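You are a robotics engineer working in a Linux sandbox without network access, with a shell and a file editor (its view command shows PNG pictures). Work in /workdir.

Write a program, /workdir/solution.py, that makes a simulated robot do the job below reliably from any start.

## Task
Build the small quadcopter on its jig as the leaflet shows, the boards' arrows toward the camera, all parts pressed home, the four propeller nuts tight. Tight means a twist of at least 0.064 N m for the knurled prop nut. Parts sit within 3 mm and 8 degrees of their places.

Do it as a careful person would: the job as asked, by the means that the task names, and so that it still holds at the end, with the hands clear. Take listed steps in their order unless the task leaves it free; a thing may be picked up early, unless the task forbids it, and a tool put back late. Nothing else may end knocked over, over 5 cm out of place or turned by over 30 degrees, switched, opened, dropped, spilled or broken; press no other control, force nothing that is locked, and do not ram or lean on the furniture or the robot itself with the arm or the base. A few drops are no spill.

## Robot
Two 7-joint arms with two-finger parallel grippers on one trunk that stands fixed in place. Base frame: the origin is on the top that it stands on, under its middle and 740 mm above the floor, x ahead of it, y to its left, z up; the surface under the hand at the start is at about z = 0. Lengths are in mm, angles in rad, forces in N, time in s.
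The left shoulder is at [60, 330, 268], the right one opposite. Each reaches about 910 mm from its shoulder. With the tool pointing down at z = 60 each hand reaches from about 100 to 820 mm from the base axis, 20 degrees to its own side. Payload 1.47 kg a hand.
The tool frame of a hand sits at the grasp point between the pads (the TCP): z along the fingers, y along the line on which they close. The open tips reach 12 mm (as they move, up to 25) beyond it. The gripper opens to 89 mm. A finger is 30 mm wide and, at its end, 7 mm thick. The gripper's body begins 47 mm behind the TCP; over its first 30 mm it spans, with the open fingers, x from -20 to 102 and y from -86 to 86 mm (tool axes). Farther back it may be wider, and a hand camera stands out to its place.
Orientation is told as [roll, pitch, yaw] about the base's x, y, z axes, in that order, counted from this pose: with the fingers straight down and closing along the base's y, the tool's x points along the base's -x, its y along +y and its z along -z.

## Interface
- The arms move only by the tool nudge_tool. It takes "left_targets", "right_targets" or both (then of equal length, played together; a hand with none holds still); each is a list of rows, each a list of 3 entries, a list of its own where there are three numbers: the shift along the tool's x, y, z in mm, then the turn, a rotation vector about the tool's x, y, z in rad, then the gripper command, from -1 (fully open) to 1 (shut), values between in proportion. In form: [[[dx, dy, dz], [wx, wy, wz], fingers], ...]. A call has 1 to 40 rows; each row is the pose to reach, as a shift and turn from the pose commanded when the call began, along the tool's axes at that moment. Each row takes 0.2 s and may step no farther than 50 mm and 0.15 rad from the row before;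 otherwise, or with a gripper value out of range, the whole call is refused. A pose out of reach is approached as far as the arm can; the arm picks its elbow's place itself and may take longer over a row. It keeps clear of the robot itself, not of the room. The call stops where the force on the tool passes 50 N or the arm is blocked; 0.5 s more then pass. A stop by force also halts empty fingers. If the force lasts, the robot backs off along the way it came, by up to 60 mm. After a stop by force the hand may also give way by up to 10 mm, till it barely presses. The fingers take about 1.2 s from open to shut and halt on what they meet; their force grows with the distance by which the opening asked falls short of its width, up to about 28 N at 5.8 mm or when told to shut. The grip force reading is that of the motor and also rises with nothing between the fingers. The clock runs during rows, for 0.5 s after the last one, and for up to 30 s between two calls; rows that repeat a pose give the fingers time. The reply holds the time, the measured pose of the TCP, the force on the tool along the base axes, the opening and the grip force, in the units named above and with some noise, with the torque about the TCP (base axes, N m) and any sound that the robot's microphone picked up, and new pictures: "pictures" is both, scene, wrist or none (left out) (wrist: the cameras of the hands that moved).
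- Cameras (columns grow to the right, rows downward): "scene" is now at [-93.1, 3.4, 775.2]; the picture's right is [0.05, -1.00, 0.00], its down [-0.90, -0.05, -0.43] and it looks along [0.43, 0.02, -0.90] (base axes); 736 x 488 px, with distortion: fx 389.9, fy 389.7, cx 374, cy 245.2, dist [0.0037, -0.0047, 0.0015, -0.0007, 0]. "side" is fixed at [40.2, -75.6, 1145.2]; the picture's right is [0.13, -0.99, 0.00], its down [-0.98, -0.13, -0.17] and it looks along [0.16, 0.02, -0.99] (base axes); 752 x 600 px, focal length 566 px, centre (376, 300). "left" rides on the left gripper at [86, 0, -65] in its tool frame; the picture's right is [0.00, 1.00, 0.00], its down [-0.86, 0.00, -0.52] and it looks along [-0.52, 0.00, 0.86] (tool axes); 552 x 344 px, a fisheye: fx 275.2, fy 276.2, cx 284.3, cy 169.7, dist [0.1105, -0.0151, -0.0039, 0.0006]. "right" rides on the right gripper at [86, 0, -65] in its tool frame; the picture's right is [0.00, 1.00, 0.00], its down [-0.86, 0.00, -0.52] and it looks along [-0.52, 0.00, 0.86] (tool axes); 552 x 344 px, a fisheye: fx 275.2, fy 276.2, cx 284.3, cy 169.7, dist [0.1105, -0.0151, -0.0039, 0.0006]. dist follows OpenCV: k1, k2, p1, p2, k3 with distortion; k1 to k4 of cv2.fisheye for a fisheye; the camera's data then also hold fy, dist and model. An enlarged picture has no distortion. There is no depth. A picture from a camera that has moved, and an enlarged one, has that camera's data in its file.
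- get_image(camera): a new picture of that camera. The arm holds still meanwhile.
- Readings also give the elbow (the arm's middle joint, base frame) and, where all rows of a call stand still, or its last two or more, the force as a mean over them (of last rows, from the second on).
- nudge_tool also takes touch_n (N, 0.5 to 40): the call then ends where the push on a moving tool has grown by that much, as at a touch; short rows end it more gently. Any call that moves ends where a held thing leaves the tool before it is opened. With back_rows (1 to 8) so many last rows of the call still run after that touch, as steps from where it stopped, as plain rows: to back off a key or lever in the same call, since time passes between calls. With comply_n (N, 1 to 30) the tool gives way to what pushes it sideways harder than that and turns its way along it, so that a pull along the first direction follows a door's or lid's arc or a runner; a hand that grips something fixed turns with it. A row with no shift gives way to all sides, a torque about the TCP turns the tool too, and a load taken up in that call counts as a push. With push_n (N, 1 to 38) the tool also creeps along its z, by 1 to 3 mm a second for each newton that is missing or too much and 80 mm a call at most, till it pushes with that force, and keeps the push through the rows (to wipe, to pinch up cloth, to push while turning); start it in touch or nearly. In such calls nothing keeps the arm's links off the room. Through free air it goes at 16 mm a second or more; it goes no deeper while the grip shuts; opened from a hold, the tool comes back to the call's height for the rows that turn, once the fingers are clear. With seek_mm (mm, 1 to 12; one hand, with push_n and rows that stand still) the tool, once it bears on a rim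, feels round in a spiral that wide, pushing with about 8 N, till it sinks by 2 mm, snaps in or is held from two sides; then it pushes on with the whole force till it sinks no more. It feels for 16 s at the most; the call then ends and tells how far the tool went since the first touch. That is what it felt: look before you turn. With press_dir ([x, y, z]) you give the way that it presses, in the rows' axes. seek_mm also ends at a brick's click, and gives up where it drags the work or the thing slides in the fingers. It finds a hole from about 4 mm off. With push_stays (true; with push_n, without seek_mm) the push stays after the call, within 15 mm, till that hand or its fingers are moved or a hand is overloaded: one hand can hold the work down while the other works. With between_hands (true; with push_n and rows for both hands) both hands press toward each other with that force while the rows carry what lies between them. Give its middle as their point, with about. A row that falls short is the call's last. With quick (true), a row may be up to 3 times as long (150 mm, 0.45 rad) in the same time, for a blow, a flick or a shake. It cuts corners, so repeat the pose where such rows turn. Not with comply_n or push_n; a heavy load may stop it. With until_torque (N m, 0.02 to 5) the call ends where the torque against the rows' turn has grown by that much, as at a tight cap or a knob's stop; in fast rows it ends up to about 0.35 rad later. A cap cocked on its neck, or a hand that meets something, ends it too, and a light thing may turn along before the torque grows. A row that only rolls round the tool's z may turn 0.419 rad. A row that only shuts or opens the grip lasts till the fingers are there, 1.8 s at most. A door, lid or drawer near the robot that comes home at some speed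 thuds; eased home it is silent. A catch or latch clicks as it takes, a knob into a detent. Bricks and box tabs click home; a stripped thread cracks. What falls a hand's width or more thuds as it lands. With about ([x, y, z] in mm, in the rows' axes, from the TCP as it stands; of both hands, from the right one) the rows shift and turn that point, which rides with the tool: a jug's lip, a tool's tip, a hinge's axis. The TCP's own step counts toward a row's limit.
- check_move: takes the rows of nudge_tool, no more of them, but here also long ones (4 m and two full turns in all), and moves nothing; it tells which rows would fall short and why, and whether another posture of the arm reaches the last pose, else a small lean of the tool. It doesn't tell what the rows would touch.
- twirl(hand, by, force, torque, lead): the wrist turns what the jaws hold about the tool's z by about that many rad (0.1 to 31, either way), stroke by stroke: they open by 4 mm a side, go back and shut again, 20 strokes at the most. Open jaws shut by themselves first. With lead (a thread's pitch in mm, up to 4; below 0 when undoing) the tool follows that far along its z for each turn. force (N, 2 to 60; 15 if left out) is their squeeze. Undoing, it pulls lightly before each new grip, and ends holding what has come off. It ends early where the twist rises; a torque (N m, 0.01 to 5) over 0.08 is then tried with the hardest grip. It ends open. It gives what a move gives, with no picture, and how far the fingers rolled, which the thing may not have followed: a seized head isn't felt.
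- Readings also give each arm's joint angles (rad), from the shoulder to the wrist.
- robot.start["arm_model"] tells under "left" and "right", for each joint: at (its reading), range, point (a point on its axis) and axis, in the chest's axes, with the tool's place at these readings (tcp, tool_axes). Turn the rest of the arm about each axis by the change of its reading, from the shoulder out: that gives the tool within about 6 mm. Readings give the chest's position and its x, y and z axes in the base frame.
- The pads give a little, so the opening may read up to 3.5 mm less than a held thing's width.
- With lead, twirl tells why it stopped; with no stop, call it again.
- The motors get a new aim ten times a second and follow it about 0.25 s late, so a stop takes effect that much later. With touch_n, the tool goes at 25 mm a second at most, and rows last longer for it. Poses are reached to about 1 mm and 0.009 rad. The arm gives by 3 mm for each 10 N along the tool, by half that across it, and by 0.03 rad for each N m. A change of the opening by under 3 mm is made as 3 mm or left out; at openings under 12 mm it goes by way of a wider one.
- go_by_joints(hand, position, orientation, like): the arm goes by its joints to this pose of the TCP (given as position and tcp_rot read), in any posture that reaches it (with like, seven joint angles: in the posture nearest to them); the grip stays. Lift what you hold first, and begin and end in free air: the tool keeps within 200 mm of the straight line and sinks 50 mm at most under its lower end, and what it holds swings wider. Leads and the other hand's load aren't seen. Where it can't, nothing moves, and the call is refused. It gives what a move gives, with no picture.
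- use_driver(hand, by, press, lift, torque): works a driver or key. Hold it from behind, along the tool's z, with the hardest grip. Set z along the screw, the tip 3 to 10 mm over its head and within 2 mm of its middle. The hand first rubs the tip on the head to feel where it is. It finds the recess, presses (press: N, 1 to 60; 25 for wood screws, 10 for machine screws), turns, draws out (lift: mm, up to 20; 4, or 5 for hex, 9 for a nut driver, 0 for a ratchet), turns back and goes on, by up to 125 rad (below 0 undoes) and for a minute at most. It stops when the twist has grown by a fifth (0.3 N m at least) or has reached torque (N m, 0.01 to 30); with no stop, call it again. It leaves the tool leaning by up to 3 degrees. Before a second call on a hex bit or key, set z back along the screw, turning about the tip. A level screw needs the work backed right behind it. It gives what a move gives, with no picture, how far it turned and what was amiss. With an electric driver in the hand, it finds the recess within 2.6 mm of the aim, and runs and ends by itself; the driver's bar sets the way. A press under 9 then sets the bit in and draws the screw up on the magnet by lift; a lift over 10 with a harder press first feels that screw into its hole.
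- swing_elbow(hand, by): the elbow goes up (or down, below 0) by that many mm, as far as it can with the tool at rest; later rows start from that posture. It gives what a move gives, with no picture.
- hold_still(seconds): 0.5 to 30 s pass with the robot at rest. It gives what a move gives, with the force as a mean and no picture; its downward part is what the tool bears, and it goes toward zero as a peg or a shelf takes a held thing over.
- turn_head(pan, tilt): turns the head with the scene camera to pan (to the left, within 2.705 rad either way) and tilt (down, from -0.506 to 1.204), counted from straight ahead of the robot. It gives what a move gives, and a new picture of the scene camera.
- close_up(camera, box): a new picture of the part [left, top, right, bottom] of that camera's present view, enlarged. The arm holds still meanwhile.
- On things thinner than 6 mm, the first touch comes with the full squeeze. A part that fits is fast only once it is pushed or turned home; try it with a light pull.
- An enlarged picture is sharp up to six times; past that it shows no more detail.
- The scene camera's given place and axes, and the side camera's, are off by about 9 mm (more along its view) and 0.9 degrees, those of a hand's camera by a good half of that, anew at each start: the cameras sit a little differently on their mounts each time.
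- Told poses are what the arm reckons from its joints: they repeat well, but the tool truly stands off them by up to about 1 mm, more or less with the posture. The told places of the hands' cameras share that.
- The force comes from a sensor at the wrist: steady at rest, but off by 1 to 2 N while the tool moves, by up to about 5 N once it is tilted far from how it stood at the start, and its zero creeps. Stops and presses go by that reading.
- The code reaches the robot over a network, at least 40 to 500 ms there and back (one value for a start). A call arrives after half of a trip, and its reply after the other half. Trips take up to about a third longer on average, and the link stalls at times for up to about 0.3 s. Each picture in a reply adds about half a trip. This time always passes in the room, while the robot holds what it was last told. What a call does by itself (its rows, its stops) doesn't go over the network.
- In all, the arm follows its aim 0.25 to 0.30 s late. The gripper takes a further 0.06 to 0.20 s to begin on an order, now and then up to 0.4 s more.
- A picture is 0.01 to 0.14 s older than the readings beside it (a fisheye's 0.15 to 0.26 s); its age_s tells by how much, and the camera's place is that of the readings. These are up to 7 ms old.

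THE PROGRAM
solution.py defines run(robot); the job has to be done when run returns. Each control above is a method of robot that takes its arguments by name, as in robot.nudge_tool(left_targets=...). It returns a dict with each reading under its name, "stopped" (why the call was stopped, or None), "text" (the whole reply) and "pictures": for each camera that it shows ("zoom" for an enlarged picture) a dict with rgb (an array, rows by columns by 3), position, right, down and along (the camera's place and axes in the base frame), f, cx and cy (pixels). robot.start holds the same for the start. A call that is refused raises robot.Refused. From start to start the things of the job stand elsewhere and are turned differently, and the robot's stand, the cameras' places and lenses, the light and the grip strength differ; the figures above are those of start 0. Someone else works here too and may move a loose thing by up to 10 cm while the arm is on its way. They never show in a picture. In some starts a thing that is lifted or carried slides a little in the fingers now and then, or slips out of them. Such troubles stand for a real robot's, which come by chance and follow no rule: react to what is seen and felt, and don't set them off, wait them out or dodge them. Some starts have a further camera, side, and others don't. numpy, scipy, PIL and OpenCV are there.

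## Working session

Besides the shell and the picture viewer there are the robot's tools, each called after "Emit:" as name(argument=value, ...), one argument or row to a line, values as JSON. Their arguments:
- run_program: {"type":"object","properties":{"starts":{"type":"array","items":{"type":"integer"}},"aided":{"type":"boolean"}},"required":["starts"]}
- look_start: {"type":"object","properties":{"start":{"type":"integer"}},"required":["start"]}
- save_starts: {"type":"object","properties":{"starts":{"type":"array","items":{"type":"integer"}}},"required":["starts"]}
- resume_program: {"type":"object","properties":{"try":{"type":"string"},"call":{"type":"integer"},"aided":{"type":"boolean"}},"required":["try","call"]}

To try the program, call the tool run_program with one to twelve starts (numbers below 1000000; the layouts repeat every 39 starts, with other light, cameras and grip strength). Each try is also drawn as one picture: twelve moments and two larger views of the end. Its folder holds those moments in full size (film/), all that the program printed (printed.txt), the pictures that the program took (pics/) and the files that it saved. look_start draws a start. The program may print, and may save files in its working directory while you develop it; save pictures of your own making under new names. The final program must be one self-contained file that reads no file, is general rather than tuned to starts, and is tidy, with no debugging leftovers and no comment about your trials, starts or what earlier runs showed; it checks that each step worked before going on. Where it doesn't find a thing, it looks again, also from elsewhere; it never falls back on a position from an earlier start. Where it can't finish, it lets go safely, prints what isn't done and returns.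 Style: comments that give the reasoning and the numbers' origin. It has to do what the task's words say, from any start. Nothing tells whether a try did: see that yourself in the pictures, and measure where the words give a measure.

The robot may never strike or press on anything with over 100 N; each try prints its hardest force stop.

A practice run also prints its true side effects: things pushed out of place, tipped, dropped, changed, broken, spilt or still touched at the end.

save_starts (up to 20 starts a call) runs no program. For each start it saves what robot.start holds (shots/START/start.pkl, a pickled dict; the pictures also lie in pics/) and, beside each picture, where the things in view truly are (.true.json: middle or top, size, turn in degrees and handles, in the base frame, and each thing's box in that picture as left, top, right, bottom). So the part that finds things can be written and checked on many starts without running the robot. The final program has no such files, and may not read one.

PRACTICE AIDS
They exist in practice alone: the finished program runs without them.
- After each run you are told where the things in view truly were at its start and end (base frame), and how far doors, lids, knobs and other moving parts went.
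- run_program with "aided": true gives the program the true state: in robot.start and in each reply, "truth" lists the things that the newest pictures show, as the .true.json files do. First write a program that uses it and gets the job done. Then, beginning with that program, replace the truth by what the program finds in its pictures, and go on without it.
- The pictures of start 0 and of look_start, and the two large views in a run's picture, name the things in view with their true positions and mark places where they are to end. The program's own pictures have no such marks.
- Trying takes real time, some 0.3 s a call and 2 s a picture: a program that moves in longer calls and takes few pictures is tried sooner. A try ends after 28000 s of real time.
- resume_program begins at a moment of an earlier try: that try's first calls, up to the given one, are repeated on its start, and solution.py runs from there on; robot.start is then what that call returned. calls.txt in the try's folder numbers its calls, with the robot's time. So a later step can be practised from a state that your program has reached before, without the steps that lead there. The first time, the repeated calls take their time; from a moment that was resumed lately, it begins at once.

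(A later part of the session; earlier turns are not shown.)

Emit:
run_program(
  starts=[39,40,41,42,43,44,45,46],
)

```text
start 39: the program crashed; ended at 105 s after 138 calls; force stops 0; side effects: none; picture: runs/014_start39/film.png
truly, at the start (base frame, mm): speed control board middle [58.0, -86.0, 5.0], turned -132.0 degrees; flight control board middle [64.0, -219.0, 5.0], turned 56.0 degrees; video board middle [180.0, -185.0, 5.0], turned 27.0 degrees; orange propeller middle [368.0, -204.0, 20.0], turned 7.0 degrees; teal propeller middle [381.0, -303.0, 20.0], turned 7.0 degrees; orange propeller middle [387.0, -353.0, 20.0], turned 7.0 degrees; teal propeller middle [374.0, -254.0, 20.0], turned 7.0 degrees; camera middle [274.0, 144.0, 11.0], turned 113.0 degrees; receiver middle [205.0, -15.0, 6.0], turned -14.0 degrees; battery deck middle [573.0, 241.0, 7.0], turned 2.0 degrees; small battery middle [391.0, -121.0, 12.0], turned 172.0 degrees; antenna middle [417.0, -432.0, 12.0], turned -65.0 degrees; propeller guard middle [174.0, 170.0, 15.0], turned -81.0 degrees; knurled prop nut middle [197.0, 43.0, 7.0], turned -115.0 degrees; propeller guard middle [288.0, 374.0, 15.0], turned 131.0 degrees; knurled prop nut middle [273.0, -215.0, 7.0], turned -170.0 degrees
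truly, at the end (base frame, mm): speed control board middle [58.0, -86.0, 5.0], turned -132.0 degrees; flight control board middle [64.0, -219.0, 5.0], turned 56.0 degrees; video board middle [180.0, -185.0, 5.0], turned 27.0 degrees; orange propeller middle [368.0, -204.0, 20.0], turned 7.0 degrees; teal propeller middle [381.0, -303.0, 20.0], turned 7.0 degrees; orange propeller middle [387.0, -353.0, 20.0], turned 7.0 degrees; teal propeller middle [374.0, -254.0, 20.0], turned 7.0 degrees; camera middle [274.0, 144.0, 11.0], turned 113.0 degrees; receiver middle [205.0, -15.0, 6.0], turned -14.0 degrees; battery deck middle [573.0, 241.0, 7.0], turned 2.0 degrees; small battery middle [391.0, -121.0, 12.0], turned 172.0 degrees; antenna middle [417.0, -432.0, 12.0], turned -65.0 degrees; propeller guard middle [174.0, 170.0, 15.0], turned -81.0 degrees; knurled prop nut middle [197.0, 43.0, 7.0], turned -115.0 degrees; propeller guard middle [288.0, 374.0, 15.0], turned 131.0 degrees; knurled prop nut middle [273.0, -215.0, 7.0], turned -170.0 degrees
Traceback (most recent call last):
  File "solution.py", line 2182, in run
    mover.travel(arm, shift(300, -330, 300) @ FINGERS_DOWN)
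    ~~~~~~~~~~~~^^^^^^^^^^^^^^^^^^^^^^^^^^^^^^^^^^^^^^^^^^^
  File "solution.py", line 1315, in travel
    raise Trouble(f"the {arm.side} hand did not get through")
<run_path>.Trouble: the right hand did not get through

start 40: the program ran to its end; ended at 32 s after 21 calls; force stops 0; side effects: none; picture: runs/014_start40/film.png
truly, at the start (base frame, mm): speed control board middle [206.0, 122.0, 5.0], turned -85.0 degrees; flight control board middle [154.0, -7.0, 5.0], turned 55.0 degrees; video board middle [205.0, 338.0, 5.0], turned -75.0 degrees; orange propeller middle [453.0, 69.0, 20.0], turned 0.0 degrees; teal propeller middle [454.0, -31.0, 20.0], turned 0.0 degrees; orange propeller middle [454.0, -81.0, 20.0], turned 0.0 degrees; teal propeller middle [453.0, 19.0, 20.0], turned 0.0 degrees; camera middle [100.0, 65.0, 11.0], turned 38.0 degrees; receiver middle [129.0, 107.0, 6.0], turned -178.0 degrees; battery deck middle [597.0, 502.0, 7.0], turned -7.0 degrees; small battery middle [528.0, 172.0, 12.0], turned 167.0 degrees; antenna middle [241.0, -132.0, 7.0], turned 76.0 degrees; propeller guard middle [359.0, 472.0, 15.0], turned 155.0 degrees; knurled prop nut middle [262.0, -55.0, 7.0], turned 142.0 degrees; propeller guard middle [279.0, 609.0, 15.0], turned -75.0 degrees; knurled prop nut middle [308.0, 61.0, 7.0], turned -87.0 degrees
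truly, at the end (base frame, mm): speed control board middle [206.0, 122.0, 5.0], turned -85.0 degrees; flight control board middle [154.0, -7.0, 5.0], turned 55.0 degrees; video board middle [205.0, 338.0, 5.0], turned -75.0 degrees; orange propeller middle [453.0, 69.0, 20.0], turned 0.0 degrees; teal propeller middle [454.0, -31.0, 20.0], turned 0.0 degrees; orange propeller middle [454.0, -81.0, 20.0], turned 0.0 degrees; teal propeller middle [453.0, 19.0, 20.0], turned 0.0 degrees; camera middle [100.0, 65.0, 11.0], turned 38.0 degrees; receiver middle [129.0, 107.0, 6.0], turned -178.0 degrees; battery deck middle [597.0, 502.0, 7.0], turned -7.0 degrees; small battery middle [528.0, 172.0, 12.0], turned 167.0 degrees; antenna middle [241.0, -132.0, 7.0], turned 76.0 degrees; propeller guard middle [359.0, 472.0, 15.0], turned 155.0 degrees; knurled prop nut middle [262.0, -55.0, 7.0], turned 142.0 degrees; propeller guard middle [279.0, 609.0, 15.0], turned -75.0 degrees; knurled prop nut middle [308.0, 61.0, 7.0], turned -87.0 degrees

start 41: the program ran to its end; ended at 34 s after 23 calls; force stops 0; side effects: none; picture: runs/014_start41/film.png
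truly, at the start (base frame, mm): speed control board middle [267.0, -142.0, 5.0], turned -7.0 degrees; flight control board middle [128.0, -104.0, 5.0], turned -120.0 degrees; video board middle [149.0, -19.0, 5.0], turned 163.0 degrees; orange propeller middle [420.0, -191.0, 20.0], turned -3.0 degrees; teal propeller middle [415.0, -291.0, 20.0], turned -3.0 degrees; orange propeller middle [412.0, -341.0, 20.0], turned -3.0 degrees; teal propeller middle [417.0, -241.0, 20.0], turned -3.0 degrees; camera middle [241.0, -286.0, 11.0], turned 78.0 degrees; receiver middle [176.0, 67.0, 6.0], turned 50.0 degrees; battery deck middle [457.0, 199.0, 7.0], turned -11.0 degrees; small battery middle [475.0, -65.0, 12.0], turned -177.0 degrees; antenna middle [151.0, -259.0, 7.0], turned -15.0 degrees; propeller guard middle [331.0, 263.0, 15.0], turned 93.0 degrees; knurled prop nut middle [167.0, -222.0, 7.0], turned -99.0 degrees; propeller guard middle [206.0, 401.0, 15.0], turned -40.0 degrees; knurled prop nut middle [186.0, -148.0, 7.0], turned 149.0 degrees
truly, at the end (base frame, mm): speed control board middle [267.0, -142.0, 5.0], turned -7.0 degrees; flight control board middle [128.0, -104.0, 5.0], turned -120.0 degrees; video board middle [149.0, -19.0, 5.0], turned 163.0 degrees; orange propeller middle [420.0, -191.0, 20.0], turned -3.0 degrees; teal propeller middle [415.0, -291.0, 20.0], turned -3.0 degrees; orange propeller middle [412.0, -341.0, 20.0], turned -3.0 degrees; teal propeller middle [417.0, -241.0, 20.0], turned -3.0 degrees; camera middle [241.0, -286.0, 11.0], turned 78.0 degrees; receiver middle [176.0, 67.0, 6.0], turned 50.0 degrees; battery deck middle [457.0, 199.0, 7.0], turned -11.0 degrees; small battery middle [475.0, -65.0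, 12.0], turned -177.0 degrees; antenna middle [151.0, -259.0, 7.0], turned -15.0 degrees; propeller guard middle [331.0, 263.0, 15.0], turned 93.0 degrees; knurled prop nut middle [167.0, -222.0, 7.0], turned -99.0 degrees; propeller guard middle [206.0, 401.0, 15.0], turned -40.0 degrees; knurled prop nut middle [186.0, -148.0, 7.0], turned 149.0 degrees

start 42: the program ran to its end; ended at 33 s after 24 calls; force stops 0; side effects: none; picture: runs/014_start42/film.png
truly, at the start (base frame, mm): speed control board middle [247.0, -279.0, 5.0], turned -63.0 degrees; flight control board middle [414.0, -464.0, 5.0], turned -128.0 degrees; video board middle [174.0, -41.0, 5.0], turned -66.0 degrees; orange propeller middle [364.0, -152.0, 20.0], turned -7.0 degrees; teal propeller middle [351.0, -251.0, 20.0], turned -7.0 degrees; orange propeller middle [344.0, -301.0, 20.0], turned -7.0 degrees; teal propeller middle [357.0, -201.0, 20.0], turned -7.0 degrees; camera middle [156.0, -196.0, 11.0], turned -75.0 degrees; receiver middle [165.0, -120.0, 6.0], turned 12.0 degrees; battery deck middle [551.0, 223.0, 7.0], turned -13.0 degrees; small battery middle [478.0, -74.0, 12.0], turned 172.0 degrees; antenna middle [250.0, -161.0, 7.0], turned -35.0 degrees; propeller guard middle [213.0, 202.0, 15.0], turned -128.0 degrees; knurled prop nut middle [93.0, -50.0, 7.0], turned 40.0 degrees; propeller guard middle [272.0, 354.0, 15.0], turned 135.0 degrees; knurled prop nut middle [-4.0, -224.0, 7.0], turned -97.0 degrees
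truly, at the end (base frame, mm): speed control board middle [247.0, -279.0, 5.0], turned -63.0 degrees; flight control board middle [414.0, -464.0, 5.0], turned -128.0 degrees; video board middle [174.0, -41.0, 5.0], turned -66.0 degrees; orange propeller middle [364.0, -152.0, 20.0], turned -7.0 degrees; teal propeller middle [351.0, -251.0, 20.0], turned -7.0 degrees; orange propeller middle [344.0, -301.0, 20.0], turned -7.0 degrees; teal propeller middle [357.0, -201.0, 20.0], turned -7.0 degrees; camera middle [156.0, -196.0, 11.0], turned -75.0 degrees; receiver middle [165.0, -120.0, 6.0], turned 12.0 degrees; battery deck middle [551.0, 223.0, 7.0], turned -13.0 degrees; small battery middle [478.0, -74.0, 12.0], turned 172.0 degrees; antenna middle [250.0, -161.0, 7.0], turned -35.0 degrees; propeller guard middle [213.0, 202.0, 15.0], turned -128.0 degrees; knurled prop nut middle [93.0, -50.0, 7.0], turned 40.0 degrees; propeller guard middle [272.0, 354.0, 15.0], turned 135.0 degrees; knurled prop nut middle [-4.0, -224.0, 7.0], turned -97.0 degrees

start 43: the program crashed; ended at 31 s after 24 calls; force stops 0; side effects: none; picture: runs/014_start43/film.png
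truly, at the start (base frame, mm): speed control board middle [235.0, -316.0, 5.0], turned 128.0 degrees; flight control board middle [74.0, -173.0, 5.0], turned 92.0 degrees; video board middle [157.0, 89.0, 5.0], turned 69.0 degrees; orange propeller middle [418.0, -180.0, 20.0], turned -10.0 degrees; teal propeller middle [400.0, -278.0, 20.0], turned -10.0 degrees; orange propeller middle [392.0, -327.0, 20.0], turned -10.0 degrees; teal propeller middle [409.0, -229.0, 20.0], turned -10.0 degrees; camera middle [213.0, -64.0, 11.0], turned 78.0 degrees; receiver middle [168.0, -69.0, 6.0], turned 136.0 degrees; battery deck middle [555.0, 233.0, 7.0], turned -14.0 degrees; small battery middle [479.0, -44.0, 12.0], turned -173.0 degrees; antenna middle [295.0, -159.0, 7.0], turned -169.0 degrees; propeller guard middle [268.0, 202.0, 15.0], turned -3.0 degrees; knurled prop nut middle [127.0, -65.0, 7.0], turned 7.0 degrees; propeller guard middle [256.0, 329.0, 15.0], turned -52.0 degrees; knurled prop nut middle [395.0, -117.0, 7.0], turned -86.0 degrees
truly, at the end (base frame, mm): speed control board middle [235.0, -316.0, 5.0], turned 128.0 degrees; flight control board middle [74.0, -173.0, 5.0], turned 92.0 degrees; video board middle [157.0, 89.0, 5.0], turned 69.0 degrees; orange propeller middle [418.0, -180.0, 20.0], turned -10.0 degrees; teal propeller middle [400.0, -278.0, 20.0], turned -10.0 degrees; orange propeller middle [392.0, -327.0, 20.0], turned -10.0 degrees; teal propeller middle [409.0, -229.0, 20.0], turned -10.0 degrees; camera middle [213.0, -64.0, 11.0], turned 78.0 degrees; receiver middle [168.0, -69.0, 6.0], turned 136.0 degrees; battery deck middle [555.0, 233.0, 7.0], turned -14.0 degrees; small battery middle [479.0, -44.0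, 12.0], turned -173.0 degrees; antenna middle [295.0, -159.0, 7.0], turned -169.0 degrees; propeller guard middle [268.0, 202.0, 15.0], turned -3.0 degrees; knurled prop nut middle [127.0, -65.0, 7.0], turned 7.0 degrees; propeller guard middle [256.0, 329.0, 15.0], turned -52.0 degrees; knurled prop nut middle [395.0, -117.0, 7.0], turned -86.0 degrees
Traceback (most recent call last):
  File "solution.py", line 2164, in run
    job, _ = begin(robot, None); checkpoint(job, 0)
             ~~~~~^^^^^^^^^^^^^
  File "solution.py", line 2151, in begin
    R = Logged(robot); job = Job(R); job.survey()
                                     ~~~~~~~~~~^^
  File "solution.py", line 1989, in survey
    self.lookout.survey()
    ~~~~~~~~~~~~~~~~~~~^^
  File "solution.py", line 1375, in survey
    self.take_up(min(mover.arms, key=lambda arm: mover.arm_cost(arm, rough)))
    ~~~~~~~~~~~~^^^^^^^^^^^^^^^^^^^^^^^^^^^^^^^^^^^^^^^^^^^^^^^^^^^^^^^^^^^^^
  File "solution.py", line 1401, in take_up
    arm.mount, arm.frame = hand_eye(shots, self.room.assembly(), frame)
                           ~~~~~~~~^^^^^^^^^^^^^^^^^^^^^^^^^^^^^^^^^^^^
  File "solution.py", line 2110, in g
    t = time.time(); r = f(*a, **k); x = show(r, *a, **k)
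                         ~^^^^^^^^^
  File "solution.py", line 861, in hand_eye
    raise Trouble("the frame cannot be measured")
<run_path>.Trouble: the frame cannot be measured

start 44: the program ran to its end; ended at 28 s after 21 calls; force stops 0; side effects: none; picture: runs/014_start44/film.png
truly, at the start (base frame, mm): speed control board middle [336.0, -125.0, 5.0], turned 16.0 degrees; flight control board middle [290.0, 3.0, 5.0], turned -8.0 degrees; video board middle [164.0, 119.0, 5.0], turned -159.0 degrees; orange propeller middle [465.0, 73.0, 20.0], turned -13.0 degrees; teal propeller middle [443.0, -24.0, 20.0], turned -13.0 degrees; orange propeller middle [432.0, -73.0, 20.0], turned -13.0 degrees; teal propeller middle [454.0, 25.0, 20.0], turned -13.0 degrees; camera middle [258.0, 283.0, 11.0], turned -121.0 degrees; receiver middle [231.0, 26.0, 6.0], turned 137.0 degrees; battery deck middle [618.0, 499.0, 7.0], turned 3.0 degrees; small battery middle [293.0, 84.0, 12.0], turned 171.0 degrees; antenna middle [333.0, -107.0, 13.0], turned 124.0 degrees; propeller guard middle [219.0, 510.0, 15.0], turned 73.0 degrees; knurled prop nut middle [202.0, 222.0, 7.0], turned -38.0 degrees; propeller guard middle [373.0, 600.0, 15.0], turned -48.0 degrees; knurled prop nut middle [390.0, 134.0, 7.0], turned 66.0 degrees
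truly, at the end (base frame, mm): speed control board middle [336.0, -125.0, 5.0], turned 16.0 degrees; flight control board middle [290.0, 3.0, 5.0], turned -8.0 degrees; video board middle [164.0, 119.0, 5.0], turned -159.0 degrees; orange propeller middle [465.0, 73.0, 20.0], turned -13.0 degrees; teal propeller middle [443.0, -24.0, 20.0], turned -13.0 degrees; orange propeller middle [432.0, -73.0, 20.0], turned -13.0 degrees; teal propeller middle [454.0, 25.0, 20.0], turned -13.0 degrees; camera middle [258.0, 283.0, 11.0], turned -121.0 degrees; receiver middle [231.0, 26.0, 6.0], turned 137.0 degrees; battery deck middle [618.0, 499.0, 7.0], turned 3.0 degrees; small battery middle [293.0, 84.0, 12.0], turned 171.0 degrees; antenna middle [333.0, -107.0, 13.0], turned 124.0 degrees; propeller guard middle [219.0, 510.0, 15.0], turned 73.0 degrees; knurled prop nut middle [202.0, 222.0, 7.0], turned -38.0 degrees; propeller guard middle [373.0, 600.0, 15.0], turned -48.0 degrees; knurled prop nut middle [390.0, 134.0, 7.0], turned 66.0 degrees

start 45: the program ran to its end; ended at 33 s after 21 calls; force stops 0; side effects: none; picture: runs/014_start45/film.png
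truly, at the start (base frame, mm): speed control board middle [92.0, -110.0, 5.0], turned 96.0 degrees; flight control board middle [273.0, 5.0, 5.0], turned 47.0 degrees; video board middle [180.0, 274.0, 5.0], turned -134.0 degrees; orange propeller middle [468.0, 66.0, 20.0], turned -14.0 degrees; teal propeller middle [444.0, -31.0, 20.0], turned -14.0 degrees; orange propeller middle [432.0, -79.0, 20.0], turned -14.0 degrees; teal propeller middle [456.0, 18.0, 20.0], turned -14.0 degrees; camera middle [247.0, 84.0, 11.0], turned 131.0 degrees; receiver middle [235.0, 250.0, 6.0], turned 144.0 degrees; battery deck middle [626.0, 491.0, 7.0], turned 10.0 degrees; small battery middle [528.0, 172.0, 12.0], turned 167.0 degrees; antenna middle [317.0, -27.0, 7.0], turned -117.0 degrees; propeller guard middle [360.0, 454.0, 15.0], turned -176.0 degrees; knurled prop nut middle [154.0, 1.0, 7.0], turned -129.0 degrees; propeller guard middle [262.0, 656.0, 15.0], turned -145.0 degrees; knurled prop nut middle [256.0, 130.0, 7.0], turned 87.0 degrees
truly, at the end (base frame, mm): speed control board middle [92.0, -110.0, 5.0], turned 96.0 degrees; flight control board middle [273.0, 5.0, 5.0], turned 47.0 degrees; video board middle [180.0, 274.0, 5.0], turned -134.0 degrees; orange propeller middle [468.0, 66.0, 20.0], turned -14.0 degrees; teal propeller middle [444.0, -31.0, 20.0], turned -14.0 degrees; orange propeller middle [432.0, -79.0, 20.0], turned -14.0 degrees; teal propeller middle [456.0, 18.0, 20.0], turned -14.0 degrees; camera middle [247.0, 84.0, 11.0], turned 131.0 degrees; receiver middle [235.0, 250.0, 6.0], turned 144.0 degrees; battery deck middle [626.0, 491.0, 7.0], turned 10.0 degrees; small battery middle [528.0, 172.0, 12.0], turned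 167.0 degrees; antenna middle [317.0, -27.0, 7.0], turned -117.0 degrees; propeller guard middle [360.0, 454.0, 15.0], turned -176.0 degrees; knurled prop nut middle [154.0, 1.0, 7.0], turned -129.0 degrees; propeller guard middle [262.0, 656.0, 15.0], turned -145.0 degrees; knurled prop nut middle [256.0, 130.0, 7.0], turned 87.0 degrees

start 46: the program ran to its end; ended at 32 s after 21 calls; force stops 0; side effects: none; picture: runs/014_start46/film.png
truly, at the start (base frame, mm): speed control board middle [330.0, 26.0, 5.0], turned -38.0 degrees; flight control board middle [89.0, 58.0, 5.0], turned 139.0 degrees; video board middle [139.0, -113.0, 5.0], turned -77.0 degrees; orange propeller middle [422.0, 91.0, 20.0], turned 4.0 degrees; teal propeller middle [428.0, -9.0, 20.0], turned 4.0 degrees; orange propeller middle [431.0, -59.0, 20.0], turned 4.0 degrees; teal propeller middle [425.0, 41.0, 20.0], turned 4.0 degrees; camera middle [206.0, 88.0, 11.0], turned 103.0 degrees; receiver middle [245.0, 176.0, 6.0], turned -47.0 degrees; battery deck middle [601.0, 473.0, 7.0], turned -13.0 degrees; small battery middle [531.0, 246.0, 12.0], turned -174.0 degrees; antenna middle [340.0, -25.0, 7.0], turned 100.0 degrees; propeller guard middle [232.0, 367.0, 15.0], turned 1.0 degrees; knurled prop nut middle [226.0, 11.0, 7.0], turned 106.0 degrees; propeller guard middle [315.0, 580.0, 15.0], turned 26.0 degrees; knurled prop nut middle [210.0, -113.0, 7.0], turned -92.0 degrees
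truly, at the end (base frame, mm): speed control board middle [330.0, 26.0, 5.0], turned -38.0 degrees; flight control board middle [89.0, 58.0, 5.0], turned 139.0 degrees; video board middle [139.0, -113.0, 5.0], turned -77.0 degrees; orange propeller middle [422.0, 91.0, 20.0], turned 4.0 degrees; teal propeller middle [428.0, -9.0, 20.0], turned 4.0 degrees; orange propeller middle [431.0, -59.0, 20.0], turned 4.0 degrees; teal propeller middle [425.0, 41.0, 20.0], turned 4.0 degrees; camera middle [206.0, 88.0, 11.0], turned 103.0 degrees; receiver middle [245.0, 176.0, 6.0], turned -47.0 degrees; battery deck middle [601.0, 473.0, 7.0], turned -13.0 degrees; small battery middle [531.0, 246.0, 12.0], turned -174.0 degrees; antenna middle [340.0, -25.0, 7.0], turned 100.0 degrees; propeller guard middle [232.0, 367.0, 15.0], turned 1.0 degrees; knurled prop nut middle [226.0, 11.0, 7.0], turned 106.0 degrees; propeller guard middle [315.0, 580.0, 15.0], turned 26.0 degrees; knurled prop nut middle [210.0, -113.0, 7.0], turned -92.0 degrees
```

```bash
cd /workdir; wc -l src/*.py; ls runs | tail -30
```

```text
    72 src/10_geometry.py
   155 src/20_shapes.py
   224 src/30_vision.py
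   202 src/40_models.py
   215 src/45_finding.py
   210 src/50_arm.py
   134 src/55_room.py
   105 src/58_moving.py
   224 src/60_seeing.py
   193 src/70_planning.py
   241 src/75_handling.py
    78 src/80_job.py
  2053 total
005_start0
006_start0
007_start0
007_start1
007_start10
007_start11
007_start2
007_start3
007_start4
007_start5
007_start6
007_start7
007_start8
007_start9
008_start0
009_start0
010_start10
010_start4
011_start10
012_start10
013_start0
013_start12
014_start39
014_start40
014_start41
014_start42
014_start43
014_start44
014_start45
014_start46
```

```bash
cd /workdir; cat src/10_geometry.py src/20_shapes.py src/30_vision.py
```

```text
import collections
import functools
import itertools

import cv2
import numpy as np
from scipy import ndimage, spatial
from scipy.optimize import least_squares
from scipy.spatial.transform import Rotation

# ---------------------------------------------------------------------------------------------
# Poses: 4x4 matrices, lengths in mm.
# ---------------------------------------------------------------------------------------------

FINGERS_DOWN = np.diag([-1.0, 1.0, -1.0, 1.0])      # the tool's axes at roll = pitch = yaw = 0


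def shift(x=0.0, y=0.0, z=0.0):
    pose = np.eye(4)
    pose[:3, 3] = x, y, z
    return pose


def turn(x=0.0, y=0.0, z=0.0):
    """The pose turned by this rotation vector."""
    pose = np.eye(4)
    pose[:3, :3] = cv2.Rodrigues(np.array([x, y, z], float))[0]
    return pose


def inverse(pose):
    back = np.eye(4)
    back[:3, :3] = pose[:3, :3].T
    back[:3, 3] = -pose[:3, :3].T @ pose[:3, 3]
    return back


def carry(pose, points):
    return np.asarray(points, float) @ pose[:3, :3].T + pose[:3, 3]


def as_pose(step):
    """Six numbers (shift, rotation vector) as a pose."""
    return shift(*step[:3]) @ turn(*step[3:])


def as_step(pose):
    return np.r_[pose[:3, 3], Rotation.from_matrix(pose[:3, :3]).as_rotvec()]


def heading(pose):
    return np.arctan2(pose[1, 0], pose[0, 0])


def lean(pose):
    """Angle between the pose's z axis and the vertical."""
    return np.arccos(np.clip(pose[2, 2], -1.0, 1.0))


def levelled(tool):
    """The orientation with the fingers straight down that closes the same way as this tool."""
    return turn(z=np.arctan2(-tool[0, 1], tool[1, 1])) @ FINGERS_DOWN


def wrap(angle, period=2 * np.pi):
    return (angle + period / 2) % period - period / 2


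def unit(vectors):
    return vectors / np.maximum(np.linalg.norm(vectors, axis=-1, keepdims=True), 1e-9)


# ---------------------------------------------------------------------------------------------
# Shapes: every thing is a few boxes and cylinders. They give the edges to look for in a picture,
# tell which edges are hidden, and serve for the clearance checks.
# ---------------------------------------------------------------------------------------------

CORNERS = (1, 1), (1, -1), (-1, -1), (-1, 1)


class Solid:
    """A box or cylinder, maybe with a bore, along the z of its own pose.

    edges names those that show in pictures: t(op), b(ottom), s(ides), h (the bore's upper rim).
    """

    def __init__(self, is_round, pose, half, bore, edges):
        self.is_round, self.pose, self.edges = is_round, pose, edges
        self.half = np.array(half, float)
        self.bore = None if bore is None else np.array(bore, float)
        self.back = inverse(pose)

    def moved(self, pose):
        return Solid(self.is_round, pose @ self.pose, self.half, self.bore, self.edges)

    def corners(self, margin=0.0):
        """The corners of its hull; a cylinder counts as a twelve-sided prism."""
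        angle = np.arange(12) * np.pi / 6
        base = np.c_[np.cos(angle), np.sin(angle)] if self.is_round else np.array(CORNERS)
        return carry(self.pose, np.vstack([np.insert(base, 2, z, 1) for z in (-1, 1)])
                     * (self.half + margin))

    def _rim(self, half, z, pitch):
        if self.is_round:
            count = max(8, int(2 * np.pi * half[0] / pitch))
            angle = np.arange(count) * 2 * np.pi / count
            c, s = np.cos(angle), np.sin(angle)
            return [(np.c_[half[0] * c, half[0] * s, np.full(count, z)], np.c_[-s, c, 0 * c])]
        corners = [(half[0] * a, half[1] * b, z) for a, b in ((1, 1), (-1, 1), (-1, -1), (1, -1))]
        return [self._line(corners[i - 1], corners[i], pitch) for i in range(4)]

    @staticmethod
    def _line(start, end, pitch):
        along = np.subtract(end, start)
        count = max(1, int(np.linalg.norm(along) / pitch - 0.37))
        share = (np.arange(count)[:, None] + 1.0) / (count + 1)
        return start + share * along, np.tile(unit(along), (count, 1))

    def outline(self, eye, pitch):
        """Points on the edges, and the edges' directions, as seen from eye."""
        x, y, z = self.half
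        curves = []
        if "t" in self.edges:
            curves += self._rim(self.half, z, pitch)
        if "b" in self.edges:
            curves += self._rim(self.half, -z, pitch)
        if "h" in self.edges:
            curves += self._rim(self.bore, z, pitch)
        if "s" in self.edges:
            feet = [(x, y), (-x, y), (-x, -y), (x, -y)]
            if self.is_round:
                ex, ey, _ = carry(self.back, eye)
                spread = np.arccos(min(1.0, x / max(np.hypot(ex, ey), 1e-6)))
                feet = [(x * np.cos(a), x * np.sin(a))
                        for a in np.arctan2(ey, ex) + np.array([spread, -spread])]
            curves += [self._line((a, b, -z), (a, b, z), pitch) for a, b in feet]
        return [(carry(self.pose, p), t @ self.pose[:3, :3].T) for p, t in curves]

    def _crossing(self, half, start, ray):
        """Where rays enter and leave the endless prism of this cross-section."""
        if self.is_round:
            a = (ray[:, :2] ** 2).sum(1) + 1e-12
            b = (ray[:, :2] * start[:, :2]).sum(1)
            root = b * b - a * ((start[:, :2] ** 2).sum(1) - half[0] ** 2)
            gap = np.sqrt(np.abs(root)) * np.sign(root)
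            return (-b - gap) / a, (-b + gap) / a
        ends = (np.array([-1, 1])[:, None, None] * half[:2] - start[:, :2]) / ray[:, :2]
        return ends.min(0).max(1), ends.max(0).min(1)

    def hides(self, points, eye):
        """Which points the solid hides from eye; it is shrunk a little to spare its own edges."""
        start = carry(self.back, points)
        ray = carry(self.back, eye) - start + 1e-9
        near, far = self._crossing(self.half - 0.05, start, ray)
        ends = (np.array([[-1], [1]]) * (self.half[2] - 0.05) - start[:, 2]) / ray[:, 2]
        near = np.maximum(np.maximum(near, ends.min(0)), 0.0)
        far = np.minimum(np.minimum(far, ends.max(0)), 1.0)
        hit = near < far
        if self.bore is not None:
            enter, leave = self._crossing(self.bore + 0.05, start, ray)
            hit &= (enter > near) | (leave < far)
        return hit

    def distance(self, points):
        """How far points lie outside the solid (below 0: inside)."""
        p = np.abs(carry(self.back, points))
        if self.is_round:
            radial = np.hypot(p[:, 0], p[:, 1])
            out = np.c_[radial - self.half[0], p[:, 2] - self.half[2]]
            if self.bore is not None:
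                out[:, 0] = np.maximum(out[:, 0], self.bore[0] - radial)
        else:
            out = p - self.half
        return np.linalg.norm(np.maximum(out, 0), axis=1) + np.minimum(out.max(1), 0)


def box(length, width, low, high, at=(0, 0), wall=None, edges="tbs"):
    half = np.array([length / 2, width / 2, (high - low) / 2])
    bore = None if wall is None else half - wall
    return Solid(False, shift(*at, (low + high) / 2), half, bore, edges)


def cylinder(diameter, low, high, at=(0, 0), bore=None, edges="tbs"):
    half = diameter / 2, diameter / 2, (high - low) / 2
    return Solid(True, shift(*at, (low + high) / 2), half, bore and [bore / 2] * 3, edges)


def rod(start, end, diameter):
    """A cylinder between two points, reaching a radius beyond each."""
    along = np.subtract(end, start, dtype=float)
    tip = unit(np.cross([0, 0, 1], along + 1e-6)) * np.arccos(unit(along)[2])
    solid = cylinder(diameter, -diameter / 2, np.linalg.norm(along) + diameter / 2)
    return solid.moved(shift(*start) @ turn(*tip))


def placed(shape, pose):
    return [solid.moved(pose) for solid in shape]


def cloud_of(shape, pitch=2.0):
    """Points all over a shape's surface, about pitch apart."""
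    points = []
    for solid in shape:
        spans = [np.linspace(-half, half, int(2 * half / pitch) + 2) for half in solid.half]
        inside = np.stack(np.meshgrid(*spans), -1).reshape(-1, 3)
        if solid.is_round:
            radius = np.hypot(inside[:, :1], inside[:, 1:2]) + 1e-9
            inside[:, :2] *= np.clip(radius, 0 if solid.bore is None else solid.bore[0],
                                     solid.half[0]) / radius
        elif solid.bore is not None:
            inside = inside[(np.abs(inside[:, :2]) >= solid.bore[:2]).any(1)]
        inside = carry(solid.pose, inside)
        inside = inside[solid.distance(inside) > -0.1]
        points.append(inside[np.unique(np.rint(inside * 1.5 / pitch), axis=0, return_index=True)[1]])
    return np.vstack(points)


def visible_edges(shape, eye, pitch, screens=()):
    """Edge points and directions of a shape that eye sees; screens are other solids in the way."""
    curves = [curve for solid in shape for curve in solid.outline(eye, pitch)]
    points, tangents = (np.vstack(column) for column in zip(*curves))
    seen = np.ones(len(points), bool)
    for solid in list(shape) + list(screens):
        seen &= ~solid.hides(points, eye)
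    return points, tangents, seen


# ---------------------------------------------------------------------------------------------
# Measuring: a shape is laid over the edges of enlarged pictures.
# ---------------------------------------------------------------------------------------------

# The logarithms of red / green and blue / green of the table's wood under white light.
WOOD_RATIOS = np.array([0.21, -0.31])
# Middle and half width of a hue in degrees, and its least saturation. Glare pales the boards.
HUES = {"red": (0, 14, 0.42), "orange": (22, 14, 0.68), "yellow": (48, 13, 0.62), "green": (120, 38, 0.1),
        "teal": (173, 24, 0.25), "blue": (218, 25, 0.12), "purple": (278, 32, 0.1)}


def wood_colour(rgb, guess=WOOD_RATIOS, spread=0.12):
    """The softened picture, its colour ratios, and the commonest of them near the guess."""
    soft = cv2.GaussianBlur(np.asarray(rgb, np.float32), (0, 0), 1.0) + 4
    ratios = np.log(soft[..., ::2] / soft[..., 1:2])
    counts, *bins = np.histogram2d(*(ratios[::2, ::2] - guess).reshape(-1, 2).T,
                                   bins=31, range=[(-0.2, 0.2)] * 2)
    casts = np.stack(np.meshgrid(*[(b[1:] + b[:-1]) / 2 for b in bins], indexing="ij"), -1)
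    counts = (ndimage.gaussian_filter(counts, 1.5) + 1) * np.exp(-(casts ** 2).sum(2) / 2 / spread ** 2)
    return soft, ratios, guess + casts.reshape(-1, 2)[counts.argmax()]


class View:
    """An enlarged (so undistorted) picture.

    correction moves the told camera to where it is, screens are solids that block the sight,
    and wood is the table's colour as this camera usually shows it.
    """

    def __init__(self, picture, correction=np.eye(4), screens=(), wood=WOOD_RATIOS):
        told = shift(*picture["position"])
        axes = np.column_stack([picture["right"], picture["down"], picture["along"]])
        told[:3, :3] = Rotation.from_matrix(axes).as_matrix()
        self.pose = correction @ told
        self.eye = self.pose[:3, 3]
        self.f = picture["f"]
        self.centre = np.array([picture["cx"], picture["cy"]]) - 0.5
        self.rgb = np.asarray(picture["rgb"], np.float32)
        self.size = np.array(self.rgb.shape[1::-1])
        self.smooth = cv2.GaussianBlur(self.rgb, (0, 0), 0.8)
        self.screens, self.wood = list(screens), wood
        self._fields, self._tints = {}, None

    def project(self, points):
        p = (np.asarray(points, float) - self.eye) @ self.pose[:3, :3]
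        return self.centre + self.f * p[..., :2] / np.maximum(p[..., 2:], 1.0)

    def on_level(self, pixels, z):
        """The points at height z that show at these pixels."""
        flat = (np.asarray(pixels, float) - self.centre) / self.f
        rays = np.concatenate([flat, np.ones(flat.shape[:-1] + (1,))], -1) @ self.pose[:3, :3].T
        return self.eye + rays * (z - self.eye[2]) / rays[..., 2:]

    def scale(self, point):
        """Pixels for a millimetre at that point."""
        return self.f / np.linalg.norm(point - self.eye)

    def shows(self, pixels, margin=0):
        return np.all((pixels >= margin) & (pixels <= self.size - 1 - margin), axis=-1)

    def lookup(self, mask, points):
        """A mask's values at these points; False outside the picture."""
        pixels = self.project(points)
        u, v = np.moveaxis(np.clip(np.rint(pixels), 0, self.size - 1).astype(int), -1, 0)
        return mask[v, u] & self.shows(pixels)

    def covered(self, solids, margin=0.0):
        """The mask of what these solids cover, each taken as convex and widened by margin mm."""
        mask = np.zeros(self.size[::-1], np.uint8)
        for solid in solids:
            corners = solid.corners(margin)
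            if np.all((corners - self.eye) @ self.pose[:3, 2] > 5):
                hull = cv2.convexHull(np.clip(self.project(corners), -9000, 9000).astype(np.int32))
                cv2.fillConvexPoly(mask, hull, 1)
        return mask > 0

    def sample(self, pixels):
        where = np.asarray(pixels, np.float32)
        grid = where.reshape(-1, where.shape[-2] if where.ndim > 2 else 1, 2)
        colours = cv2.remap(self.smooth, grid, None, cv2.INTER_LINEAR,
                            borderMode=cv2.BORDER_REPLICATE)
        return colours.reshape(where.shape[:-1] + (3,))

    def edge_field(self, shrink):
        """The edges' directions as doubled angles (complex, length up to 1) in a shrunk picture.

        Contrast counts relative to brightness, so that an edge in shadow weighs as much.
        """
        if shrink not in self._fields:
            soft = np.log(cv2.GaussianBlur(self.rgb, (0, 0), 0.4 + 0.45 * shrink) + 20)
            soft = soft[::shrink, ::shrink]
            gx, gy = (cv2.Sobel(soft, cv2.CV_32F, a, 1 - a, scale=1 / 8) for a in (1, 0))
            weight = 1 / ((gx * gx + gy * gy).sum(2) + 0.05 ** 2)
            self._fields[shrink] = ((gx + 1j * gy) ** 2).sum(2) * weight
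        return self._fields[shrink]

    def tint(self, name):
        """The mask of a colour. The table's wood serves as the reference for light and cast."""
        if self._tints is None:
            soft, ratios, table = wood_colour(self.rgb, self.wood, 0.06)
            wood = (np.linalg.norm(ratios - table, axis=2) < 0.13).astype(np.float32)
            small = cv2.resize(np.dstack([wood * soft[..., 1], wood]), None, fx=0.125, fy=0.125,
                               interpolation=cv2.INTER_AREA)
            small = cv2.GaussianBlur(small, (0, 0), 4) + 0.02 * small.mean((0, 1)) + 1e-6
            light = cv2.resize(small[..., 0] / small[..., 1], tuple(self.size))
            balance = np.exp(np.insert(WOOD_RATIOS - table, 1, 0)).astype(np.float32)
            hue, strength, value = cv2.split(cv2.cvtColor(soft * balance, cv2.COLOR_RGB2HSV))
            self._tints = {key: (np.abs(wrap(hue - middle, 360)) < span) & (strength > least)
                           for key, (middle, span, least) in HUES.items()}
            self._tints.update(pale=(strength < 0.22) & (value > 0.95 * light), wood=wood > 0,
                               black=value < 0.8 * light,
                               dark=((strength < 0.22) | self._tints["blue"]) & (value < 1.05 * light))
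        return self._tints[name]

    def edges_of(self, shape, pose, pitch):
        """The shape's visible edge points (its own frame), their pixels and normals."""
        back = inverse(pose)
        points, tangents, seen = visible_edges(shape, carry(back, self.eye), pitch,
                                               placed(self.screens, back))
        pixels = self.project(carry(pose, points))
        run = self.project(carry(pose, points + 0.05 * tangents)) - pixels
        # An edge that points at the camera has no direction in the picture.
        seen &= np.linalg.norm(run, axis=1) > 0.015 * self.scale(pose[:3, 3])
        seen &= self.shows(pixels, 4)
        return points[seen], pixels[seen], unit(run[seen])[:, ::-1] * [1, -1]

    def nearest_edges(self, pixels, normals, reach):
        """For each pixel, how far along its normal the likeliest edge lies (nan: none)."""
        offsets = np.arange(-int(reach) - 2, int(reach) + 3)
        line = pixels[:, None] + offsets[:, None] * normals[:, None]
        aside = normals[:, None, ::-1] * [1, -1]
        profile = sum(self.sample(line + k * aside) for k in (-2, -1, 0, 1, 2)) / 5
        slope = np.linalg.norm(profile[:, 2:] - profile[:, :-2], axis=2) / 2
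        before, here, after = slope[:, :-2], slope[:, 1:-1], slope[:, 2:]
        contrast = here / (profile[:, 2:-2].mean(2) + 20)
        peak = (here > before) & (here >= after) & (contrast > 0.02)
        where = offsets[2:-2] + 0.5 * (after - before) / np.maximum(2 * here - before - after, 1e-6)
        merit = peak * contrast / (contrast + 0.05) * np.exp(-2 * (np.clip(where / reach, -3, 3)) ** 2)
        rows, best = np.arange(len(pixels)), merit.argmax(1)
        return np.where(merit[rows, best] > 0, where[rows, best], np.nan)


def search(view, shape, poses, reach, grain=0.5):
    """Slides each pose over its level by up to reach mm; gives (score, pose), the best first."""
    scale = view.scale(poses[0][:3, 3])
    shrink = max(1, int(round(scale * grain)))
    span = int(reach * scale / shrink) + 1
    field = np.pad(view.edge_field(shrink), span + 1)
    found = []
    for pose in poses:
        _, pixels, normals = view.edges_of(shape, pose, 4 * grain)
        if len(pixels) < 10:
            continue
        total = np.zeros((2 * span + 1,) * 2, np.complex64)
        wanted = ((normals[:, 0] - 1j * normals[:, 1]) ** 2).astype(np.complex64)
        for (u, v), direction in zip(np.rint(pixels / shrink).astype(int) + 1, wanted):
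            total += field[v:v + 2 * span + 1, u:u + 2 * span + 1] * direction
        v, u = np.unravel_index(total.real.argmax(), total.shape)
        middle = carry(pose, np.mean([solid.pose[:3, 3] for solid in shape], 0))
        moved = view.on_level(view.project(middle) + shrink * (np.array([u, v]) - span), middle[2])
        found.append((total.real[v, u] / len(pixels), shift(*(moved - middle)) @ pose))
    return sorted(found, key=lambda entry: -entry[0])


class Fit:
    """A measured pose. share: how much of the outline lies on edges; info: inverse covariance."""

    def __init__(self, pose, share, info):
        self.pose, self.share, self.info = pose, share, info


def refine(views, shape, pose, slack, axes=None, start=None, reaches=(1.6, 1.0, 0.6, 0.4, 0.4), pitch=1.0):
    """Fits the pose to the edges of the views.

    slack: how far it may lie from the given pose, as three shifts and three turns along axes
    (by default the base's axes at the shape's origin). start: a better first guess.
    reaches: how far, in mm, edges are looked for in each round.
    """
    axes = shift(*pose[:3, 3]) if axes is None else axes
    local, slack = inverse(axes) @ pose, np.asarray(slack, float)
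    step = np.zeros(6) if start is None else as_step(inverse(axes) @ start @ inverse(local))
    probes = np.diag([0.02] * 3 + [0.0005] * 3)
    for reach in reaches:
        info, pull, hits, total = np.zeros((6, 6)), np.zeros(6), 0, 0
        for view in views:
            pose = axes @ as_pose(step) @ local
            points, pixels, normals = view.edges_of(shape, pose, pitch)
            if not len(points):
                continue
            scale = view.scale(carry(pose, points.mean(0)))
            span = max(2.0, reach * scale)
            error = view.nearest_edges(pixels, normals, span)
            weight = np.nan_to_num(np.clip(1 - (error / span) ** 2, 0, 1) ** 2)
            hits += np.sum(np.abs(error) < max(1.0, 0.25 * scale))
            total += len(points)
            slopes = np.column_stack([
                ((view.project(carry(axes @ as_pose(step + probe) @ local, points)) - pixels)
                 * normals).sum(1) / probe.sum() for probe in probes])
            # Neighbouring points share their errors, so each counts as no better than 0.3 mm.
            weight /= max(1.0, 0.3 * scale) ** 2
            info += slopes.T @ (slopes * weight[:, None])
            pull += slopes.T @ (np.nan_to_num(error) * weight)
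        share = hits / max(total, 20)
        step = step + np.linalg.solve(info + np.diag(slack ** -2.0), pull - step / slack ** 2)
    return Fit(axes @ as_pose(step) @ local, share, info)


def best_fit(view, shape, poses, reach, slack, axes=None):
    """The fit from the first pose if it convinces; else the best from all, each slid by up to reach.

    One picture hardly tells a shift along its sight, so a fit has to earn each millimetre that
    it lies from the first pose, a sideways one more than one in height.
    """
    def worth(fit):
        x, y, z = (fit.pose - poses[0])[:3, 3]
        return fit.share - 0.04 * np.hypot(x, y) - 0.015 * abs(z)

    fits = [refine([view], shape, poses[0], slack, axes)]
    if fits[0].share < 0.75:
        starts = search(view, shape, poses[:1], reach, 0.3) + search(view, shape, poses[1:] or poses, reach, 0.3)[:4]
        fits += [refine([view], shape, start, slack, axes) for _, start in starts]
    return max(fits, key=worth)
```

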